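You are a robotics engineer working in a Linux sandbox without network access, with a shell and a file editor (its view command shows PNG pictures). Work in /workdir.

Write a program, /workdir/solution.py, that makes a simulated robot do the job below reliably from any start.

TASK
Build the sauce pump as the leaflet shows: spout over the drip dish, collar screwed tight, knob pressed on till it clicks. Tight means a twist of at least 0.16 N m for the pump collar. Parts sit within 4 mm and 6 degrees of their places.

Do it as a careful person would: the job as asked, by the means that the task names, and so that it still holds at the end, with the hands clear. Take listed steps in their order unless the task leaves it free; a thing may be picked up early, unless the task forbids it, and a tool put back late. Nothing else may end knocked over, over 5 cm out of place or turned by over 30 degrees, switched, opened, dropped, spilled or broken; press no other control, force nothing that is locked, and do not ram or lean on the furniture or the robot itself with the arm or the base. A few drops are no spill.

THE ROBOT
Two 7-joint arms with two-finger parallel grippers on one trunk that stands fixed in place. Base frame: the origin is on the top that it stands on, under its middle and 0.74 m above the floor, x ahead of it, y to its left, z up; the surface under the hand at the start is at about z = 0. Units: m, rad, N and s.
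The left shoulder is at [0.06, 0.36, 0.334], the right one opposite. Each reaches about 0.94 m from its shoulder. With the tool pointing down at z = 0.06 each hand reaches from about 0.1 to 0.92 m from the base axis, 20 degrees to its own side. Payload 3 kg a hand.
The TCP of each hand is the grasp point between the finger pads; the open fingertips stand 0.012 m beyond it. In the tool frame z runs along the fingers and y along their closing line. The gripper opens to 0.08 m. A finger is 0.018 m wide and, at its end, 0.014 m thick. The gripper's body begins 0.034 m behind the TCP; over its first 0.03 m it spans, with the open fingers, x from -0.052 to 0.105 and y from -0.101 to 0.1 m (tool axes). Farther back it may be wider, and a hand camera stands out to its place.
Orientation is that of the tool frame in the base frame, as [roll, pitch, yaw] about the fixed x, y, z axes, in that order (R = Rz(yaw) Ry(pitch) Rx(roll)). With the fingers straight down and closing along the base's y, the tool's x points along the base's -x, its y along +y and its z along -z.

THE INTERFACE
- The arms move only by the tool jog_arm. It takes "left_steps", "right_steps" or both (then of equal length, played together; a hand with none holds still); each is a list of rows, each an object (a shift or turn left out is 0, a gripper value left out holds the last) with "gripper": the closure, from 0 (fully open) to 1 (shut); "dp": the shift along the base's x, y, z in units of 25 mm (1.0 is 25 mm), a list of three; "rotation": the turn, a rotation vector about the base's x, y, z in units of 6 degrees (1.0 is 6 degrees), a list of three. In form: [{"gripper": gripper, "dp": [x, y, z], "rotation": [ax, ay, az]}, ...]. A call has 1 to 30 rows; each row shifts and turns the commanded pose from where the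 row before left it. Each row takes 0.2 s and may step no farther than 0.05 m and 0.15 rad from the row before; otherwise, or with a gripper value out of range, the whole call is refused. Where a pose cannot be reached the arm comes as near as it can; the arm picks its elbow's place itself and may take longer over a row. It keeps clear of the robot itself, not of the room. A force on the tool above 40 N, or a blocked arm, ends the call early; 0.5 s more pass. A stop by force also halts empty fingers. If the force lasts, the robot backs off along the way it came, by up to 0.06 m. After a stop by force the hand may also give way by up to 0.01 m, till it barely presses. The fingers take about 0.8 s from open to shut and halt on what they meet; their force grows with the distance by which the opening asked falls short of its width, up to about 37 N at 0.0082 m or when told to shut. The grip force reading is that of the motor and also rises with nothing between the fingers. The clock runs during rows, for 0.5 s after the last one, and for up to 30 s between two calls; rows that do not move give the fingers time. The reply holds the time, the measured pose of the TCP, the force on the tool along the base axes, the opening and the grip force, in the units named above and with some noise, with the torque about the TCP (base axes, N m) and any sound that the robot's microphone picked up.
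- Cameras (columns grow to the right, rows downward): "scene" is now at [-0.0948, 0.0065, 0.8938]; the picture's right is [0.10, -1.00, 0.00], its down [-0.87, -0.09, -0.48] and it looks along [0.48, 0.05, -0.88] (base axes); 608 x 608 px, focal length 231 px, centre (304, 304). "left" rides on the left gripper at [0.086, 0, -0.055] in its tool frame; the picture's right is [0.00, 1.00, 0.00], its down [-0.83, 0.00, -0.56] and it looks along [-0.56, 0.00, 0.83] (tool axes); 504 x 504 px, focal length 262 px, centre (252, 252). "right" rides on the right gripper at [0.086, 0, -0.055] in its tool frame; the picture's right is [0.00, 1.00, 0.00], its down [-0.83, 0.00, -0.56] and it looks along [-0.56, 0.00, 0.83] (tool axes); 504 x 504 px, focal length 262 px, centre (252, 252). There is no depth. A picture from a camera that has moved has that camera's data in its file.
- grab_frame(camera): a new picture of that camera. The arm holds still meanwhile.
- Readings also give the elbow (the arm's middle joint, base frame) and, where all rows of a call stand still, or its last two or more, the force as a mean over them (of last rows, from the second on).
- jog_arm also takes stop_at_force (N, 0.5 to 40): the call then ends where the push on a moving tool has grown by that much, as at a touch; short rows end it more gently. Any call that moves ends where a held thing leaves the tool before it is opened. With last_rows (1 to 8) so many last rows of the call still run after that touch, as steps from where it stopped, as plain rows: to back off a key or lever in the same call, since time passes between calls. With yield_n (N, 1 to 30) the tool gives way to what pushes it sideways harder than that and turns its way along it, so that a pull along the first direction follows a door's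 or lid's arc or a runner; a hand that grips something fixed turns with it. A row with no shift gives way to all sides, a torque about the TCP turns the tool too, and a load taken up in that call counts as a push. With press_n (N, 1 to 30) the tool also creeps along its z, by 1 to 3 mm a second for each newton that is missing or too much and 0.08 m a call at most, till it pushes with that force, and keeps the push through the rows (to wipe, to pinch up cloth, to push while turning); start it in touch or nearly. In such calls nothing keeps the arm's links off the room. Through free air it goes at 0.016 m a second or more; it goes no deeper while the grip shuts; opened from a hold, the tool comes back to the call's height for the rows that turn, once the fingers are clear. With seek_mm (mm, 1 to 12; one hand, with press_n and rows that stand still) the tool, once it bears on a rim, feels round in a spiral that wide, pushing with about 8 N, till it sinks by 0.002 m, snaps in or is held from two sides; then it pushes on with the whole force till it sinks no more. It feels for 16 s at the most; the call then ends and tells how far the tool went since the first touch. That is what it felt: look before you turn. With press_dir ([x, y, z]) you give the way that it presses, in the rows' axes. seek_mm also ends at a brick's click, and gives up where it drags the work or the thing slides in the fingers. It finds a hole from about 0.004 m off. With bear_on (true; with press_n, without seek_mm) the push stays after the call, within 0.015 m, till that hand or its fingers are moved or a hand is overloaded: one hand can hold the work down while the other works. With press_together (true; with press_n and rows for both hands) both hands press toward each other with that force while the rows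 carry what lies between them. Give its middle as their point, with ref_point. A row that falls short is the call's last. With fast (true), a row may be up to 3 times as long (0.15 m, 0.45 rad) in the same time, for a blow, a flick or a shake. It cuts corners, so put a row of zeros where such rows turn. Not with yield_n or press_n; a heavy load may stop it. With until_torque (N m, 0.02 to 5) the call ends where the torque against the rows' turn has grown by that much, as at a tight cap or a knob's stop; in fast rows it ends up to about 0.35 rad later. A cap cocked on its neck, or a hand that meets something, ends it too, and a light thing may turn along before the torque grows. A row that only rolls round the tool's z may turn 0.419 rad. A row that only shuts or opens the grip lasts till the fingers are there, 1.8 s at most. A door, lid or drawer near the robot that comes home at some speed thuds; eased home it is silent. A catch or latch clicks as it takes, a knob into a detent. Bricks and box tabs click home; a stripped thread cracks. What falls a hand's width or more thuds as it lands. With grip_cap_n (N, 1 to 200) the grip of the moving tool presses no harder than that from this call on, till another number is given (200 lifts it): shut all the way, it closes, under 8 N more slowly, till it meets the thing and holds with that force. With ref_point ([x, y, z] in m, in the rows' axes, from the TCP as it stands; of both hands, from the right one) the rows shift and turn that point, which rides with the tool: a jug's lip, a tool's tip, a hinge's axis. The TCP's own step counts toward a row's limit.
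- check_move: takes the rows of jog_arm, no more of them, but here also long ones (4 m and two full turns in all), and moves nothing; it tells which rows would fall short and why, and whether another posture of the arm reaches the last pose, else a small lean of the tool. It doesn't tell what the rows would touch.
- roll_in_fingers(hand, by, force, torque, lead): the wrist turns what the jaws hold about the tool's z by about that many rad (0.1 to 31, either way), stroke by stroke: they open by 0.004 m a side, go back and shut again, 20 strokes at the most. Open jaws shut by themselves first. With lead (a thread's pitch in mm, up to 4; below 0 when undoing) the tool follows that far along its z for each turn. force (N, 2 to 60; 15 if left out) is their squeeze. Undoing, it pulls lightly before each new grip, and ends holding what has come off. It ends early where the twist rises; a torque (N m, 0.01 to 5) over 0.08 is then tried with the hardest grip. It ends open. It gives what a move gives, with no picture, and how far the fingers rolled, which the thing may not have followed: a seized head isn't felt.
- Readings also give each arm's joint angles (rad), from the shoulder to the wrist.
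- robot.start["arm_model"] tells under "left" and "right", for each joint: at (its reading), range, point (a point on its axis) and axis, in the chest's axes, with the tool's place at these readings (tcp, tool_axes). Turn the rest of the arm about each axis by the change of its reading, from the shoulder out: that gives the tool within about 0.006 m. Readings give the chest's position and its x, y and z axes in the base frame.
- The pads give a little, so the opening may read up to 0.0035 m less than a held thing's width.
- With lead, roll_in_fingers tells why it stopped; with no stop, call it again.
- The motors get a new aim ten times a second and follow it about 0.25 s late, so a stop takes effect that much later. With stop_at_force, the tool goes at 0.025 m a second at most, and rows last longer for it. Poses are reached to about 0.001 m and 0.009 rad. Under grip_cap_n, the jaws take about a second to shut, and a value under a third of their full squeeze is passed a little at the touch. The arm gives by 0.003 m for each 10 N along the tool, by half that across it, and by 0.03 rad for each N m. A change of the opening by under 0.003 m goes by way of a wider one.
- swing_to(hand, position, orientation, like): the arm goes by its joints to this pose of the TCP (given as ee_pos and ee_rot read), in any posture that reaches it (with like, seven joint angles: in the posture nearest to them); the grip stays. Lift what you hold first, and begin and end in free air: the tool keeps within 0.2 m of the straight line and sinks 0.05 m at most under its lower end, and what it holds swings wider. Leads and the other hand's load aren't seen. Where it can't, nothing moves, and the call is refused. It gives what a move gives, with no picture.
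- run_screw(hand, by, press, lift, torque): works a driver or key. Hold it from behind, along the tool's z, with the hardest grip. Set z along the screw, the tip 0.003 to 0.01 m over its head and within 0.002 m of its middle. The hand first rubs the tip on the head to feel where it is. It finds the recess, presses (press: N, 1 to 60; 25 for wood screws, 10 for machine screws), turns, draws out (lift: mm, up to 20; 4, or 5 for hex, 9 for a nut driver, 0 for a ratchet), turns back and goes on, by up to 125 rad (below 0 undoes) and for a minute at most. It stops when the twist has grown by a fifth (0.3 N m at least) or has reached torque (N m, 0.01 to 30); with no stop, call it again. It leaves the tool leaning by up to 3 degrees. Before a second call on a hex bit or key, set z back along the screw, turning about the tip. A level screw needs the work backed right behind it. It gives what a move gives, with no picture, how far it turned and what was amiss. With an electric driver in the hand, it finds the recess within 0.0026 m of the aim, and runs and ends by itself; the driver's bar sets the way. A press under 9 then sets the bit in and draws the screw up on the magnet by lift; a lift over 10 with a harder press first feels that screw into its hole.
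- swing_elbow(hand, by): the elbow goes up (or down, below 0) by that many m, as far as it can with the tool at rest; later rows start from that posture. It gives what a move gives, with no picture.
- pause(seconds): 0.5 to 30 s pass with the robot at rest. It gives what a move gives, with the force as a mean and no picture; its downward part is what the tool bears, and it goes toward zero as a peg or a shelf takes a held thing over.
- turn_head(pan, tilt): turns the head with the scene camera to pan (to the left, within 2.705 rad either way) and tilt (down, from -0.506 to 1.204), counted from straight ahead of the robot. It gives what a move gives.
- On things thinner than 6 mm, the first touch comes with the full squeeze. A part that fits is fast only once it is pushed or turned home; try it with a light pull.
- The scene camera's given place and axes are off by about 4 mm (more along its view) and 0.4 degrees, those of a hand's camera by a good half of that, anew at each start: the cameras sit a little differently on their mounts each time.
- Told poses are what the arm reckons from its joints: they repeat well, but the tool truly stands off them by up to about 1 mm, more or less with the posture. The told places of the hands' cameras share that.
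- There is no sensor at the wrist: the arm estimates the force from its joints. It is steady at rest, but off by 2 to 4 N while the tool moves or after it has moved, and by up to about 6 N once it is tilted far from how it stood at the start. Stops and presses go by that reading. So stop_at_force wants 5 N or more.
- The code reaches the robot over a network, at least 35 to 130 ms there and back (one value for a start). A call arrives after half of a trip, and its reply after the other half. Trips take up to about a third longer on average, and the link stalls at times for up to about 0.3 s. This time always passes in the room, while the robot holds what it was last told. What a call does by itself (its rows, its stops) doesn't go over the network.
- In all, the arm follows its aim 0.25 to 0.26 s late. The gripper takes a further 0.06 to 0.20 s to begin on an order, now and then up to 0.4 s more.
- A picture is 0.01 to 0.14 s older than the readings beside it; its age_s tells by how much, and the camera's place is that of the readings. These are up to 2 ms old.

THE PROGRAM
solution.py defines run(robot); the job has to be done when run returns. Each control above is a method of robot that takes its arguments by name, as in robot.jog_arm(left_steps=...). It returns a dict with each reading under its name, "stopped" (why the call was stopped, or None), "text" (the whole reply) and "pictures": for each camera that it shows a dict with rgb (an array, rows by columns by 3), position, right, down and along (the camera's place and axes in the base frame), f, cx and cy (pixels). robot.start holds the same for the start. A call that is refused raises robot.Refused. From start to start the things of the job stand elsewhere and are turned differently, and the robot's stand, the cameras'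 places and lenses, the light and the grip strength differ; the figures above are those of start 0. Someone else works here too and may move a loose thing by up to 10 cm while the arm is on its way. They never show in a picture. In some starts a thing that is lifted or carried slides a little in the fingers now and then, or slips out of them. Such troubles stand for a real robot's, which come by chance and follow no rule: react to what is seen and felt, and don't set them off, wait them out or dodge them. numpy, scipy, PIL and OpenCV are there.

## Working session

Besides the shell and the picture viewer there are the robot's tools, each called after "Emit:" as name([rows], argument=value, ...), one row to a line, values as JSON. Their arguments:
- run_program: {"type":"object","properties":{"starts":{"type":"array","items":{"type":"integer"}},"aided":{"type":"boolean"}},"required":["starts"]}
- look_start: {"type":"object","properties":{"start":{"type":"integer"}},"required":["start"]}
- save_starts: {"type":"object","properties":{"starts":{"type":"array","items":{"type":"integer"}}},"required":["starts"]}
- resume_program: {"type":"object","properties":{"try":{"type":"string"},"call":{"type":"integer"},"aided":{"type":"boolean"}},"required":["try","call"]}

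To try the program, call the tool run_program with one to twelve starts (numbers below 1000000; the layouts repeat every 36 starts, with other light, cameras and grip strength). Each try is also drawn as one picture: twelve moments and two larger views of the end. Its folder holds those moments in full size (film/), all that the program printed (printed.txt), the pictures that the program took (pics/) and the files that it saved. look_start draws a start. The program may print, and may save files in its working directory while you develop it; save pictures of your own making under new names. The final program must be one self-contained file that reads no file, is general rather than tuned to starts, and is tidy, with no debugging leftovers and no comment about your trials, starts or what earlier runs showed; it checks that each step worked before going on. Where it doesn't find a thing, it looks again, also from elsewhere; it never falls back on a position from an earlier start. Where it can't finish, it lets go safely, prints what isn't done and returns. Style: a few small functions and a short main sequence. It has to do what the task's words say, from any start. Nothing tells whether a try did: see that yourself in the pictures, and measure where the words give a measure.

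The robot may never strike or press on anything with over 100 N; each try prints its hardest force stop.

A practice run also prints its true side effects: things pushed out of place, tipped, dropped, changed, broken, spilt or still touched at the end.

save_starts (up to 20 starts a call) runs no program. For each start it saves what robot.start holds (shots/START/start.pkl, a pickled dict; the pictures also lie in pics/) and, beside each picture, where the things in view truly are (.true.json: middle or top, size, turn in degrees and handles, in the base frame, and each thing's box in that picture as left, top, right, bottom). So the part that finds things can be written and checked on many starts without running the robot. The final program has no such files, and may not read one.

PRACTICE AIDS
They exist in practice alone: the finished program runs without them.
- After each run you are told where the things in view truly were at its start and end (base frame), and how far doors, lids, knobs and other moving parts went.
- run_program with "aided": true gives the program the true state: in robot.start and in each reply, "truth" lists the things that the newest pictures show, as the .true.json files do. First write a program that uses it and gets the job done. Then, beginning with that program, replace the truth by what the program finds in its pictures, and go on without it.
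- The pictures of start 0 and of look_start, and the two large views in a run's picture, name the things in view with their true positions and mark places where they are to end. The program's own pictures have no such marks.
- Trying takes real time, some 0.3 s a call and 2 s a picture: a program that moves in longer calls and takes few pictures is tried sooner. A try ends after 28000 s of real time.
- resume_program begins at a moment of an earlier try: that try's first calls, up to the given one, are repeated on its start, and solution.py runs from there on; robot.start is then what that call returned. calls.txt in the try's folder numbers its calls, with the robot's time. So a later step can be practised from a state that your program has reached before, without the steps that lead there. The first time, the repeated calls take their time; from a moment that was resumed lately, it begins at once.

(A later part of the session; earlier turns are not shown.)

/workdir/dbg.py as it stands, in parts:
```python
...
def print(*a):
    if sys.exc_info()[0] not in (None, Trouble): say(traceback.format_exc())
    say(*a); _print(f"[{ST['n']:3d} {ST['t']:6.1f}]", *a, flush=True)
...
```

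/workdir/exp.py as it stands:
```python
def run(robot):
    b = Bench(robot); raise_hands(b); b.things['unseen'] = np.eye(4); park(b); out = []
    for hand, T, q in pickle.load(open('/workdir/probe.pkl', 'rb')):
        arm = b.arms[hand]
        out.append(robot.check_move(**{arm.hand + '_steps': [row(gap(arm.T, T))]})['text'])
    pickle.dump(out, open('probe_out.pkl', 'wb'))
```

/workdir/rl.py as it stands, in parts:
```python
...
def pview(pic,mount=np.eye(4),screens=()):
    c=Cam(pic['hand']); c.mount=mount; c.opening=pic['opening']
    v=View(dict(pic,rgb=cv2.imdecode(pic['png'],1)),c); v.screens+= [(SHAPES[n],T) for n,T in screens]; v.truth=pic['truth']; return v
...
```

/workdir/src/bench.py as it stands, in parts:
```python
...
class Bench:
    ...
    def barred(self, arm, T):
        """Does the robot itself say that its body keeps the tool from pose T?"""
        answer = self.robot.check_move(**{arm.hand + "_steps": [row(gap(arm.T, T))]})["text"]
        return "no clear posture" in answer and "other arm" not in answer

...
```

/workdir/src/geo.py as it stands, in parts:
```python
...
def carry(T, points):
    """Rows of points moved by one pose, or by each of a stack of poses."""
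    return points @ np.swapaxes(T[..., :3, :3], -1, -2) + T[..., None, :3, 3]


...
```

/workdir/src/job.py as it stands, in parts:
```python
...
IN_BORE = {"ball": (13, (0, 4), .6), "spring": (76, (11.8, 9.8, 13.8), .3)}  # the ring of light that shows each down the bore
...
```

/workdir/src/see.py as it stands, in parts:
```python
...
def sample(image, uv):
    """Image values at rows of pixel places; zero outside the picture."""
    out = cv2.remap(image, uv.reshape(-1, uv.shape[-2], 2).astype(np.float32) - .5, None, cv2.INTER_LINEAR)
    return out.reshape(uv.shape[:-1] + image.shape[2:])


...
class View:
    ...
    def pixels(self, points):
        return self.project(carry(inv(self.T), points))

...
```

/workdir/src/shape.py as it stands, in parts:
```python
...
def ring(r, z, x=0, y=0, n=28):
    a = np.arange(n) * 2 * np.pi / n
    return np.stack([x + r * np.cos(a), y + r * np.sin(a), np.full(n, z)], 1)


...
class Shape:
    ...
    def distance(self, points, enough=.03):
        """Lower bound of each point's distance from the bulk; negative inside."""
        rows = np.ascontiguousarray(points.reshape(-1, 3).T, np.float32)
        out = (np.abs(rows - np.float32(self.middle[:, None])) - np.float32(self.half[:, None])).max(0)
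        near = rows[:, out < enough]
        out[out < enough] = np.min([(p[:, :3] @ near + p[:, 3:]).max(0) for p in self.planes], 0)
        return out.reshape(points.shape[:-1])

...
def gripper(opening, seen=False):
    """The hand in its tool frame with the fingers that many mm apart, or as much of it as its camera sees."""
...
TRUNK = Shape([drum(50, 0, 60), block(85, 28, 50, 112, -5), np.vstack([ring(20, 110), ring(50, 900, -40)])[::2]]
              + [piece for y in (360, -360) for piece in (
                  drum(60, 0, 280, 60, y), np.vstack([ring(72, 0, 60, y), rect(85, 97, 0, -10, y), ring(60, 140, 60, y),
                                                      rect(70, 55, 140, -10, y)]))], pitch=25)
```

```bash
cd /workdir && cat > t41.py <<'E'
exec(open('rl.py').read())
D=pickle.load(open('bore.pkl','rb')); R={}
for s,step,pic,M,T in D:
    view=pview(pic,M)
    for n,(height,radii,_) in IN_BORE.items():
        uv = view.pixels(carry(T, np.array([ring(r, height) for r in radii]) / 1000))
        tone = sample(np.log(np.float32(view.rgb).mean(2) + 15), uv + np.mgrid[-4:4.1:.5, -4:4.1:.5].T.reshape(-1, 1, 1, 2))
        d=tone[:, 0] - tone[:, 1:].max(1)
        for nm,f in(('p30',np.percentile(d,30,axis=1)),('p50',np.median(d,1)),('p65',np.percentile(d,65,axis=1)),('mean',d.mean(1))): R.setdefault((n,nm,step),[]).append(round(float(f.max()),2))
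for k,v in sorted(R.items()): print(k,sorted(v))
E
python3 t41.py; cat > t42.py <<'E'
exec(open('dev2.py').read())
P=pickle.load(open('probe.pkl','rb')); A=pickle.load(open('runs/038_start0/probe_out.pkl','rb'))
import collections,re
print(collections.Counter((h,re.sub(r'[-\d.]+','',a)[30:150]) for (h,_,_),a in zip(P,A)).most_common(14))
bad=np.array(['no clear' in a for a in A]); T=np.array([p[1] for p in P]); H=np.array([p[0] for p in P]); grp=np.repeat([0,1,2],[200,200,160])
room=gripper(80).room(T,TRUNK,np.eye(4))
def dist(shape_pts):
    return TRUNK.distance(carry(T,shape_pts),.3).min(1)
sk=gripper(80).skin
F={'all':dist(sk),'fingers':dist(sk[sk[:,2]>-.034]),'body':dist(sk[(sk[:,2]<=-.034)&(sk[:,2]>-.112)&(sk[:,0]<.03)]),'camera':dist(sk[(sk[:,0]>.06)]),'rear':dist(sk[sk[:,2]<=-.112])}
for g in range(3):
    print('group',g,'barred',bad[grp==g].sum())
    for k,v in F.items(): print('  ',k,'barred max',np.sort(v[bad&(grp==g)])[-6:].round(3),'free min',np.sort(v[~bad&(grp==g)])[:6].round(3))
E
python3 t42.py
```

```text
('ball', 'mean', 'ball') [1.44, 1.48, 1.6, 1.61, 1.64, 1.7, 1.76, 1.84, 1.92, 1.94, 1.97, 1.98, 2.03, 2.06, 2.14]
('ball', 'mean', 'spring') [1.69, 1.7, 1.72, 1.77, 1.78, 1.78, 1.81, 1.95, 2.0, 2.04, 2.06, 2.07, 2.1, 2.11, 2.2, 2.22, 2.23, 2.25, 2.31]
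('ball', 'p30', 'ball') [1.3, 1.43, 1.53, 1.62, 1.64, 1.68, 1.7, 1.71, 1.75, 1.84, 1.85, 1.92, 1.96, 2.01, 2.07]
('ball', 'p30', 'spring') [1.61, 1.66, 1.66, 1.69, 1.79, 1.8, 1.81, 1.91, 1.94, 1.97, 1.97, 2.01, 2.03, 2.04, 2.07, 2.2, 2.21, 2.22, 2.29]
('ball', 'p50', 'ball') [1.48, 1.52, 1.6, 1.71, 1.74, 1.81, 1.83, 1.9, 1.92, 1.99, 2.05, 2.09, 2.18, 2.26, 2.29]
('ball', 'p50', 'spring') [1.78, 1.85, 1.88, 1.88, 1.89, 1.9, 2.0, 2.02, 2.02, 2.07, 2.08, 2.17, 2.19, 2.27, 2.31, 2.32, 2.33, 2.34, 2.37]
('ball', 'p65', 'ball') [1.59, 1.65, 1.69, 1.77, 1.78, 1.88, 1.88, 2.0, 2.03, 2.13, 2.16, 2.2, 2.24, 2.36, 2.48]
('ball', 'p65', 'spring') [1.81, 1.89, 1.91, 1.93, 1.95, 1.95, 2.02, 2.04, 2.06, 2.1, 2.14, 2.25, 2.27, 2.3, 2.38, 2.39, 2.39, 2.39, 2.41]
('spring', 'mean', 'ball') [-0.19, -0.16, -0.14, -0.13, -0.12, -0.11, -0.11, -0.11, -0.1, -0.1, -0.1, -0.1, -0.05, -0.03, -0.02]
('spring', 'mean', 'spring') [-0.12, 0.46, 0.47, 0.52, 0.58, 0.63, 0.65, 0.68, 0.69, 0.87, 0.89, 0.99, 1.05, 1.07, 1.09, 1.18, 1.19, 1.34, 1.38]
('spring', 'p30', 'ball') [-0.08, -0.08, -0.08, -0.07, -0.07, -0.06, -0.06, -0.06, -0.05, -0.04, -0.04, -0.04, -0.04, -0.03, -0.03]
('spring', 'p30', 'spring') [-0.09, 0.12, 0.17, 0.18, 0.29, 0.33, 0.33, 0.38, 0.48, 0.59, 0.73, 0.86, 0.94, 0.97, 1.01, 1.02, 1.04, 1.28, 1.32]
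('spring', 'p50', 'ball') [-0.03, -0.03, -0.03, -0.03, -0.02, -0.02, -0.01, -0.01, -0.01, -0.01, -0.01, -0.01, -0.01, -0.01, 0.01]
('spring', 'p50', 'spring') [-0.03, 0.44, 0.49, 0.51, 0.54, 0.63, 0.65, 0.69, 0.75, 0.93, 0.97, 1.11, 1.14, 1.16, 1.23, 1.27, 1.28, 1.38, 1.44]
('spring', 'p65', 'ball') [-0.01, 0.0, -0.0, 0.0, 0.0, 0.01, 0.01, 0.01, 0.02, 0.02, 0.02, 0.02, 0.02, 0.02, 0.03]
('spring', 'p65', 'spring') [-0.01, 0.77, 0.84, 0.87, 0.88, 0.99, 1.02, 1.02, 1.06, 1.11, 1.21, 1.26, 1.27, 1.32, 1.38, 1.44, 1.46, 1.47, 1.5]
[((0, ''), 236), ((1, ''), 122), ((0, "w  (row : the arm would meet the robot's body; short by  m and  rad; another posture of the arm reaches the last pose)"), 64), ((1, 'ow  (row : joint ,  at its end ( is at the shoulder); short by  m and  rad; another posture of the arm reaches the last '), 34), ((1, "ow  (row : the arm would meet the robot's body; short by  m and  rad; another posture of the arm reaches the last pose)"), 32), ((0, 'w  (row : joint ,  at its end ( is at the shoulder); short by  m and  rad; another posture of the arm reaches the last p'), 22), ((0, "w  (row : the arm would meet the robot's body; short by  m and  rad; no clear posture reaches the last pose from here; i"), 10), ((0, 'w  (row : joint  at its end ( is at the shoulder); short by  m and  rad; another posture of the arm reaches the last pos'), 9), ((0, "w  (row : the arm would meet the robot's body; short by  m and  rad; no clear posture reaches the last pose from here)"), 7), ((1, 'ow  (row : joint ,  at its end ( is at the shoulder); short by  m and  rad; no clear posture reaches the last pose from '), 6), ((0, 'w  (row : the arm would meet the other arm; short by  m and  rad; another posture of the arm reaches the last pose)'), 5), ((1, 'ow  (row : joint  at its end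 ( is at the shoulder); short by  m and  rad; another posture of the arm reaches the last po'), 4), ((0, 'w  (row : joint ,  at its end ( is at the shoulder); short by  m and  rad; no clear posture reaches the last pose from h'), 4), ((0, 'w  (row : the arm would meet the other arm; short by  m and  rad; no clear posture reaches the last pose from here; it d'), 2)]
group 0 barred 19
   all barred max [0.026 0.027 0.028 0.032 0.034 0.035] free min [0.004 0.004 0.004 0.013 0.014 0.015]
   fingers barred max [0.061 0.061 0.071 0.091 0.096 0.121] free min [0.038 0.04  0.04  0.047 0.047 0.048]
   body barred max [0.034 0.035 0.037 0.074 0.086 0.091] free min [0.004 0.017 0.019 0.022 0.025 0.028]
   camera barred max [0.128 0.13  0.134 0.14  0.142 0.147] free min [0.014 0.02  0.02  0.028 0.031 0.035]
   rear barred max [0.066 0.069 0.07  0.07  0.076 0.082] free min [0.004 0.004 0.013 0.015 0.019 0.02 ]
group 1 barred 8
   all barred max [0.016 0.016 0.019 0.02  0.021 0.031] free min [0.003 0.004 0.004 0.004 0.005 0.006]
   fingers barred max [0.033 0.041 0.051 0.054 0.095 0.111] free min [0.004 0.012 0.013 0.018 0.019 0.019]
   body barred max [0.016 0.019 0.021 0.031 0.059 0.072] free min [0.003 0.007 0.009 0.01  0.01  0.012]
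   camera barred max [0.057 0.079 0.092 0.11  0.121 0.129] free min [0.004 0.005 0.006 0.007 0.024 0.028]
   rear barred max [0.019 0.025 0.042 0.053 0.071 0.074] free min [0.004 0.008 0.008 0.009 0.009 0.015]
group 2 barred 5
   all barred max [0.008 0.011 0.019 0.022 0.023] free min [0.003 0.004 0.004 0.005 0.005 0.005]
   fingers barred max [0.019 0.024 0.024 0.056 0.086] free min [0.003 0.005 0.007 0.009 0.01  0.013]
   body barred max [0.008 0.022 0.026 0.031 0.086] free min [0.004 0.005 0.005 0.006 0.006 0.007]
   camera barred max [0.023 0.026 0.093 0.108 0.128] free min [0.006 0.007 0.008 0.012 0.013 0.015]
   rear barred max [0.011 0.018 0.027 0.042 0.071] free min [0.004 0.005 0.007 0.009 0.01  0.012]
```

```bash
cd /workdir && cat >> t42.py <<'E'
print([ (round(float(a),3),int(g)) for a,g in sorted(zip(F['all'][bad],grp[bad]))])
for lo,hi in((0,.01),(.01,.02),(.02,.03),(.03,.04),(.04,.06)): print(lo,hi,[(int((bad&m).sum()),int(m.sum())) for g in range(3) for m in [(grp==g)&(F['all']>=lo)&(F['all']<hi)]])
G=np.mgrid[-.08:.121:.01,-.11:.111:.01,-.22:.011:.01].reshape(3,-1).T
W=carry(T,G)
for sel,c,tops in((grp<2,(.06,-.36),(0,.05,.1,.14,.2,.33)),(grp==2,(0,0),(0,.05,.1,.15,.9))):
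    left=bad&sel
    for it in range(6):
        best=(0,)
        for z0 in tops:
          for z1 in [t for t in tops if t>=z0]:
           for dx in(0,-.02,-.04):
            d=norm(W[sel]-np.stack([0*W[sel][...,0]+c[0]+dx,0*W[sel][...,0]+c[1],np.clip(W[sel][...,2],z0,z1)],-1),axis=-1)
            r=d[~bad[sel]].min(0); n=(d[left[sel]]<r).sum(0); k=n.argmax()
            if n[k]>best[0]: best=(n[k],G[k],r[k],z0,z1,dx,d[:,k]<r[k])
        if not best[0]: break
        print(best[:6]); left[sel]&=~best[6]
    print('unexplained',left.sum())
E
python3 t42.py | tail -22
```

```text
   rear barred max [0.019 0.025 0.042 0.053 0.071 0.074] free min [0.004 0.008 0.008 0.009 0.009 0.015]
group 2 barred 5
   all barred max [0.008 0.011 0.019 0.022 0.023] free min [0.003 0.004 0.004 0.005 0.005 0.005]
   fingers barred max [0.019 0.024 0.024 0.056 0.086] free min [0.003 0.005 0.007 0.009 0.01  0.013]
   body barred max [0.008 0.022 0.026 0.031 0.086] free min [0.004 0.005 0.005 0.006 0.006 0.007]
   camera barred max [0.023 0.026 0.093 0.108 0.128] free min [0.006 0.007 0.008 0.012 0.013 0.015]
   rear barred max [0.011 0.018 0.027 0.042 0.071] free min [0.004 0.005 0.007 0.009 0.01  0.012]
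[(-0.001, 0), (0.004, 0), (0.005, 0), (0.006, 0), (0.007, 0), (0.007, 0), (0.007, 0), (0.008, 2), (0.011, 2), (0.011, 0), (0.012, 1), (0.012, 1), (0.013, 0), (0.016, 1), (0.016, 1), (0.019, 2), (0.019, 0), (0.019, 1), (0.02, 1), (0.021, 1), (0.022, 2), (0.023, 0), (0.023, 2), (0.025, 0), (0.026, 0), (0.026, 0), (0.027, 0), (0.028, 0), (0.031, 1), (0.032, 0), (0.034, 0), (0.035, 0)]
0 0.01 [(6, 9), (0, 12), (1, 18)]
0.01 0.02 [(3, 10), (5, 11), (2, 31)]
0.02 0.03 [(6, 12), (2, 8), (2, 26)]
0.03 0.04 [(3, 26), (1, 12), (0, 20)]
0.04 0.06 [(0, 51), (0, 21), (0, 42)]
(np.int64(13), array([ 0.01, -0.01, -0.09]), np.float64(0.19599545882299066), 0, 0.14, -0.02)
(np.int64(6), array([ 0.  ,  0.09, -0.02]), np.float64(0.13030422902238825), 0, 0.1, -0.02)
(np.int64(4), array([ 0.11,  0.  , -0.06]), np.float64(0.11406258522573885), 0, 0.1, 0)
(np.int64(3), array([-0.01, -0.08, -0.03]), np.float64(0.12140315072124423), 0, 0.1, 0)
(np.int64(1), array([-0.08,  0.04, -0.18]), np.float64(0.18641866706896898), 0, 0, 0)
unexplained 0
(np.int64(1), array([-0.05,  0.1 , -0.22]), np.float64(0.20526777810790509), 0, 0, 0)
(np.int64(1), array([-0.03,  0.11,  0.01]), np.float64(0.066708668311253), 0.1, 0.1, 0)
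unexplained 3
```

```bash
cd /workdir && wc -l src/*.py dbg.py && cat build.sh && cat dbg.py
```

```text
  107 src/arm.py
  153 src/bench.py
  254 src/find.py
   80 src/geo.py
  423 src/job.py
   37 src/kin0.py
  166 src/plan.py
  152 src/see.py
  140 src/shape.py
   57 src/things.py
   79 dbg.py
 1648 total
#!/bin/bash
cd /workdir; cat src/{geo,shape,things,see,find,arm,bench,plan,job}.py "$@" > solution.py; python3 -c "import ast;ast.parse(open('/workdir/solution.py').read())"; wc -l solution.py


# ================================================================ DEV ONLY
import pickle, time, traceback, sys, os
np.set_printoptions(precision=4, suppress=True, linewidth=160)
NAMES = {'pump stand':'stand','sauce jar':'jar','pump body':'body','valve ball':'ball','pump spring':'spring','pump plunger':'plunger','pump collar':'collar','pump knob':'knob','pump leaflet':'leaflet','press base':'press'}
LOG, ST = [], {'truth': {}, 't': 0, 'n': 0, 'pics': []}
_print, FULL = print, open('full.txt', 'w')
def say(*a): _print(f"[{ST['n']:3d} {ST['t']:6.1f}]", *a, file=FULL, flush=True)
def print(*a):
    if sys.exc_info()[0] not in (None, Trouble): say(traceback.format_exc())
    say(*a); _print(f"[{ST['n']:3d} {ST['t']:6.1f}]", *a, flush=True)
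def _truth(r):
    if r.get('truth'):
        ST['truth'] = {NAMES.get(x['name'], x['name']): x for x in r['truth']}
_call = Bench.call
def call(self, control, **k):
    ST['n'] += 1
    if ST['t'] > 1300: raise SystemExit('dev time cap')
    r = _call(self, control, **k); ST['t'] = r.get('t', ST['t'])
    rows = k.get('left_steps') or k.get('right_steps') or []
    d = np.sum([x.get('dp', [0, 0, 0]) for x in rows], 0) * 25 if rows else ''
    hand = 'L' if 'left_steps' in k or k.get('hand') == 'left' else 'R'; a = self.arms[hand == 'R']
    opts = {x: y for x, y in k.items() if 'steps' not in x and x not in ('position', 'orientation', 'like', 'hand')}
    heard = [l for l in r['text'].splitlines() if l.startswith('heard')]
    say('   ', hand, control, len(rows) or '', np.round(d, 1) if rows else '', rows[0].get('gripper', '') if rows else '', opts or '', '->', (a.T[:3, 3] * 1000).round(1), f'w{a.opening*1000:.1f}', 'F', np.round(r[a.hand + '_ft_force'], 1), r['stopped'] or '', heard or '')
    return r
Bench.call = call
def look(self, arm):
    ST['n'] += 1
    r = self.robot.grab_frame(camera=arm.hand); _truth(r); p = r['pictures'][arm.hand]
    view = View(p, arm); arm.bias = gap(arm.told, view.tool); o = self.other(arm); view.screens += [(o.shape(), o.T)] if o.load else []; view.idx = len(ST['pics'])
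    ST['pics'].append(dict({k: v for k, v in p.items() if k != 'rgb'}, png=cv2.imencode('.png', p['rgb'])[1], hand=arm.hand, opening=arm.opening, truth=ST['truth'], told=arm.told, call=ST['n']))
    return view
Bench.look = look
def versus(name, T):
    x = ST['truth'].get(name)
    if not x or T is None: return ''
    c = carry(T, SHAPES[name].corners); mid = spot(T, SHAPES[name].middle)
    return f"| err {((mid - x['centre']) * 1000).round(1)} tilt {np.degrees(np.arccos(np.clip(T[2,2],-1,1))):.1f}/{x['tilt']} yaw {heading(T):.0f}/{x['yaw']}"
_refit = refit
def refit(name, T, views, things, tight, loose, axes=np.eye(4), hub=None):
    P = _refit(name, T, views, things, tight, loose, axes, hub); g = gap(T @ shift(SHAPES[name].middle), P @ shift(SHAPES[name].middle))
    LOG.append(dict(kind=traceback.extract_stack()[-2].name, name=name, T=T, P=P, views=[(v.idx, v.arm.mount, [(n, S) for (s, S) in v.screens[1:] for n in SHAPES if SHAPES[n] is s]) for v in views], things=dict(things), tight=tight, loose=loose, axes=axes, hub=hub))
    say(f"#{len(LOG)-1}", LOG[-1]['kind'], name, 'moved', (g[:3] * 1000).round(1), np.degrees(g[3:]).round(1), f"sup {support(SHAPES[name], P, telling(name, views), placed(things, name)):.2f} " + (f"rat {rating(name, P, views, things):.2f}" if LOG[-1]['kind']=='sight' else ''), versus(name, P))
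    return P
_search = search
def search(name, views, things):
    f = _search(name, views, things); say('search', name, len(f), f[0][:3, 3] if f else '', versus(name, f[0]) if f else ''); return f
_choose = choose
def choose(bench, name, margin):
    t0 = time.process_time(); p = _choose(bench, name, margin)
    say('choose', name, margin, f'{time.process_time()-t0:.1f}s', p and (p[0].hand, 'axis', p[1].tool[:3, 2].round(2), 'open', p[1].opening, 'final' if p[1].grip.final else 'PASS', round(float(p[1].cost), 2))); return p
_sb = sight_built
def sight_built(bench, name, views):
    P = _sb(bench, name, views); T = bench.things[name]
    LOG.append(dict(kind='sight_built', name=name, T=T, P=P, views=[(v.idx, v.arm.mount, [(n, S) for (s, S) in v.screens[1:] for n in SHAPES if SHAPES[n] is s]) for v in views], things=dict(bench.things)))
    say(f"#{len(LOG)-1}", 'sight_built', name, 'moved', (gap(T, P)[:3] * 1000).round(1), f"sup {support(SHAPES[name], P, views, placed(bench.things, name)):.2f}", versus(name, P)); return P
_barred = Bench.barred
def barred(self, arm, T):
    r = _barred(self, arm, T)
    if r: say('barred', arm.hand, T[:3, 2].round(2))
    return r
Bench.barred = barred
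_ridge = ridge
def ridge(view, T, height, radii):
    say('ridge', 'pic', view.idx, {n: round(float(_ridge(view, T, *v[:2])), 2) for n, v in IN_BORE.items()}); return _ridge(view, T, height, radii)
_persist = persist
def persist(bench, step, name):
    say('=====', step.__name__, name); ST['bench'] = bench
    try: return _persist(bench, step, name)
    finally: ST.setdefault('states', []).append((ST['n'], step.__name__, name, dict(bench.things), [a.mount for a in bench.arms]))
_run = run
def run(robot):
    _truth(robot.start)
    try: _run(robot)
    except BaseException: print(traceback.format_exc())
    finally:
        import resource; print('END cpu', round(time.process_time()), 'MB', resource.getrusage(0).ru_maxrss // 1000); pickle.dump((LOG, ST['pics'], ST.get('states')), open('log.pkl', 'wb'))
```

```bash
cd /workdir && cat src/geo.py src/arm.py
```

```text
import re
from collections import Counter, namedtuple
from contextlib import suppress
from copy import copy
from functools import lru_cache
from itertools import accumulate

import cv2
import numpy as np
from numpy.linalg import inv, norm
from scipy.sparse.csgraph import dijkstra
from scipy.spatial import ConvexHull, cKDTree
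from scipy.spatial.transform import Rotation

X, Y, Z = np.eye(3)
RANDOM = np.random.default_rng(0)


class Trouble(Exception):
    """A step did not go as it should."""


# ---------------------------------------------------------------- poses

def unit(v):
    return v / (norm(v, axis=-1, keepdims=True) + 1e-12)


def shift(at):
    """4x4 pose, or a stack of them, that only shifts."""
    T = np.tile(np.eye(4), np.shape(at)[:-1] + (1, 1))
    T[..., :3, 3] = at
    return T


def turn(vector):
    """4x4 pose, or a stack of them, that only turns by a rotation vector."""
    T = shift(0 * np.asarray(vector))
    T[..., :3, :3] = Rotation.from_rotvec(np.reshape(vector, (-1, 3))).as_matrix().reshape(T.shape[:-2] + (3, 3))
    return T


def spin(axis, degrees):
    return turn(np.radians(degrees)[..., None] * axis)


def frame(at, axes):
    """Pose from an origin and three nearly square axes."""
    return shift(at) @ turn(Rotation.from_matrix(np.transpose(axes)).as_rotvec())


def carry(T, points):
    """Rows of points moved by one pose, or by each of a stack of poses."""
    return points @ np.swapaxes(T[..., :3, :3], -1, -2) + T[..., None, :3, 3]


def spot(T, point):
    """One point moved by a pose, or by each of a stack of poses."""
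    return T[..., :3, :3] @ point + T[..., :3, 3]


def gap(A, B):
    """Shift and rotation vector, in base axes, that lead from pose A to pose B."""
    R = B[..., :3, :3] @ np.swapaxes(A[..., :3, :3], -1, -2)
    vector = Rotation.from_matrix(R.reshape(-1, 3, 3)).as_rotvec().reshape(R.shape[:-1])
    return np.concatenate([B[..., :3, 3] - A[..., :3, 3], vector], -1)


def heading(T):
    """Turn of a pose's x axis about the upright, in degrees."""
    return np.degrees(np.arctan2(T[1, 0], T[0, 0]))


def nudged(T, step, about=0 * X):
    """Pose T after a shift and a turn in base axes, the turn about one of its own points."""
    hub = spot(T, about)
    return shift(hub + step[..., :3]) @ turn(step[..., 3:]) @ shift(-hub) @ T


DOWN = spin(Y, 180)


# ---------------------------------------------------------------- arms

REST = np.array([0, -.3, 0, 2.2, 0, 1.2, 0])
SWEEP = np.array([.6, .6, .5, .5, .3, .35, .2])
BOUNDS = np.array([[-.35, -.66, 0], [.66, .95, 1.2]])


class Arm:
    """One arm: its kinematics, its rough form as balls, and its present state."""

    def __init__(self, hand, start):
        model, chest = start["arm_model"][hand], np.array(start["chest position"])
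        self.hand, self.zero, self.load, self.mount = hand, np.array(model["at"]), None, np.eye(4)
        self.bias = np.zeros(6)
        self.low, self.high = np.array(model["range"]).T
        self.axes, self.points = unit(np.array(model["axis"])), np.array(model["point"]) + chest
        self.tool = frame(model["tcp"] + chest, model["tool_axes"])
        self.twists = np.zeros((7, 4, 4))
        self.twists[:, :3, :3] = np.cross(np.eye(3), self.axes[:, None])
        self.twists[:, :3, 3] = np.cross(self.points, self.axes)
        (shoulder, _, upper, elbow, wrist, _, flange), axes = self.points, self.axes
        fore = axes[4] * ((elbow - wrist) @ axes[4])
        balls = [(0, shoulder + s * axes[1], .075) for s in (-.06, .06)]
        balls += [(2, shoulder + s * (upper - shoulder), .07) for s in (.35, .6, .85)]
        balls += [(3, elbow + s * axes[3], .068) for s in (-.05, .05)]
        balls += [(4, wrist + s * fore, .062) for s in (.8, .6, .4)]
        balls += [(4, wrist + a * fore + s * axes[5], r) for a, r in ((.22, .055), (0, .062)) for s in (-.065, .065)]
        balls += [(5, flange - s * self.tool[:3, 2], .055) for s in (.09, .14)]
        self.ball_links, self.ball_points, self.radii = map(np.array, zip(*balls))
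        self.note(start)

    def note(self, reply):
        read = lambda key: np.array(reply[f"{self.hand}_{key}"])
        self.q, self.opening = read("joint angles"), float(read("grip_width"))
        self.told = shift(read("ee_pos")) @ turn(Rotation.from_euler("xyz", read("ee_rot")).as_rotvec())

    @property
    def T(self):
        """The tool's pose, made to agree with the place of its camera."""
        return nudged(self.told, self.bias)

    def shape(self):
        return gripper(2 * round(500 * self.opening))

    def held(self):
        """The part in the hand, if any, as a list of shape and pose."""
        return [(SHAPES[self.load.name], self.T @ self.load.pose)] if self.load else []

    def links(self, q):
        a = (q - self.zero)[..., None, None]
        steps = np.eye(4) + np.sin(a) * self.twists + (1 - np.cos(a)) * (self.twists @ self.twists)
        return np.stack(list(accumulate(np.moveaxis(steps, -3, 0), np.matmul)), -3)

    def form(self, q):
        """Tool poses and ball centres in these postures."""
        links = self.links(q)
        own = links[..., self.ball_links, :3, :]
        return links[..., -1, :, :] @ self.tool, (own[..., :3] * self.ball_points[:, None]).sum(-1) + own[..., 3]

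    def strain(self, q):
        """How awkward postures are, joint by joint."""
        limits = np.exp((self.low - q) / .2) + np.exp((q - self.high) / .2)
        return 2 * limits + np.array([.1, .05, .1, 0, .1, .03, .02]) * (q - REST) ** 2

    def solve(self, goals, q, easing=0, rounds=8):
        """Postures that reach the goals, found from postures q, and which of them do reach."""
        for i in range(easing + rounds):
            links = self.links(q)
            tool = links[:, -1] @ self.tool
            axes = (links[..., :3, :3] * self.axes[:, None]).sum(-1)
            points = (links[..., :3, :3] * self.points[:, None]).sum(-1) + links[..., :3, 3]
            J = np.concatenate([np.cross(axes, tool[:, None, :3, 3] - points), .3 * axes], -1)
            miss = gap(tool, goals) * [1, 1, 1, .3, .3, .3]
            ease = np.clip((self.strain(q - .01) - self.strain(q + .01)) * 8, -.3, .3) * (i < easing)
            left = miss - (J * ease[..., None]).sum(1)
            step = ease + (J @ np.linalg.solve(J.transpose(0, 2, 1) @ J + 2e-4 * np.eye(6), left[..., None]))[..., 0]
            q = np.clip(q + step / np.maximum(1, 2 * np.abs(step).max(1, keepdims=True)), self.low + .05, self.high - .05)
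        return q, norm(miss, axis=1) < 5e-4


def tool_room(hand, load, tools, obstacles):
    """Free room round a hand, and the load in it, at each tool pose."""
    room = np.full(tools.shape[:-2], np.inf)
    for shape, poses in [(hand, tools)] + ([(SHAPES[load.name], tools @ load.pose)] if load else []):
        room = np.min([room, shape.lowest(poses)] + [shape.room(poses, *thing) for thing in obstacles], 0)
    return room


def arm_room(arm, q, hand, load, other, other_q, obstacles):
    """Free room round the arm, and between its hand and the robot, in each posture."""
    tools, centres = arm.form(q)
    other_tool, other_centres = other.form(other_q)
    rooms = [np.minimum(centres - BOUNDS[0], BOUNDS[1] - centres).min(-1) - arm.radii]
    rooms += [shape.distance(carry(inv(T), centres), .12) - arm.radii
              for shape, T in [*obstacles, (other.shape(), other_tool)]]
    rooms += [TRUNK.distance(centres[..., 5:, :], .12) - arm.radii[5:] - .005]
    rooms += [(norm(centres[..., None, :] - other_centres, axis=-1) - other.radii).min(-1) - arm.radii - .015]
    rooms += [(norm(centres[..., -6:, None, :] - centres[..., None, :3, :], axis=-1) - arm.radii[:3]).min(-1) - .06]
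    near = np.concatenate([centres[..., :7, :], np.broadcast_to(other_centres, centres.shape)], -2)
    for shape, poses in [(hand, tools)] + ([(SHAPES[load.name], tools @ load.pose)] if load else []):
        corners = carry(poses, shape.corners)[..., :2]
        rooms += [np.minimum(corners - BOUNDS[0, :2], BOUNDS[1, :2] - corners).min(-1)]
        rooms += [shape.distance(carry(inv(poses), near), .12) - np.r_[arm.radii[:7], other.radii + .015]]
        rooms += [shape.room(poses, *body)[..., None] for body in ((other.shape(), other_tool), (TRUNK, np.eye(4)))]
    return np.concatenate(rooms, -1).min(-1)
```

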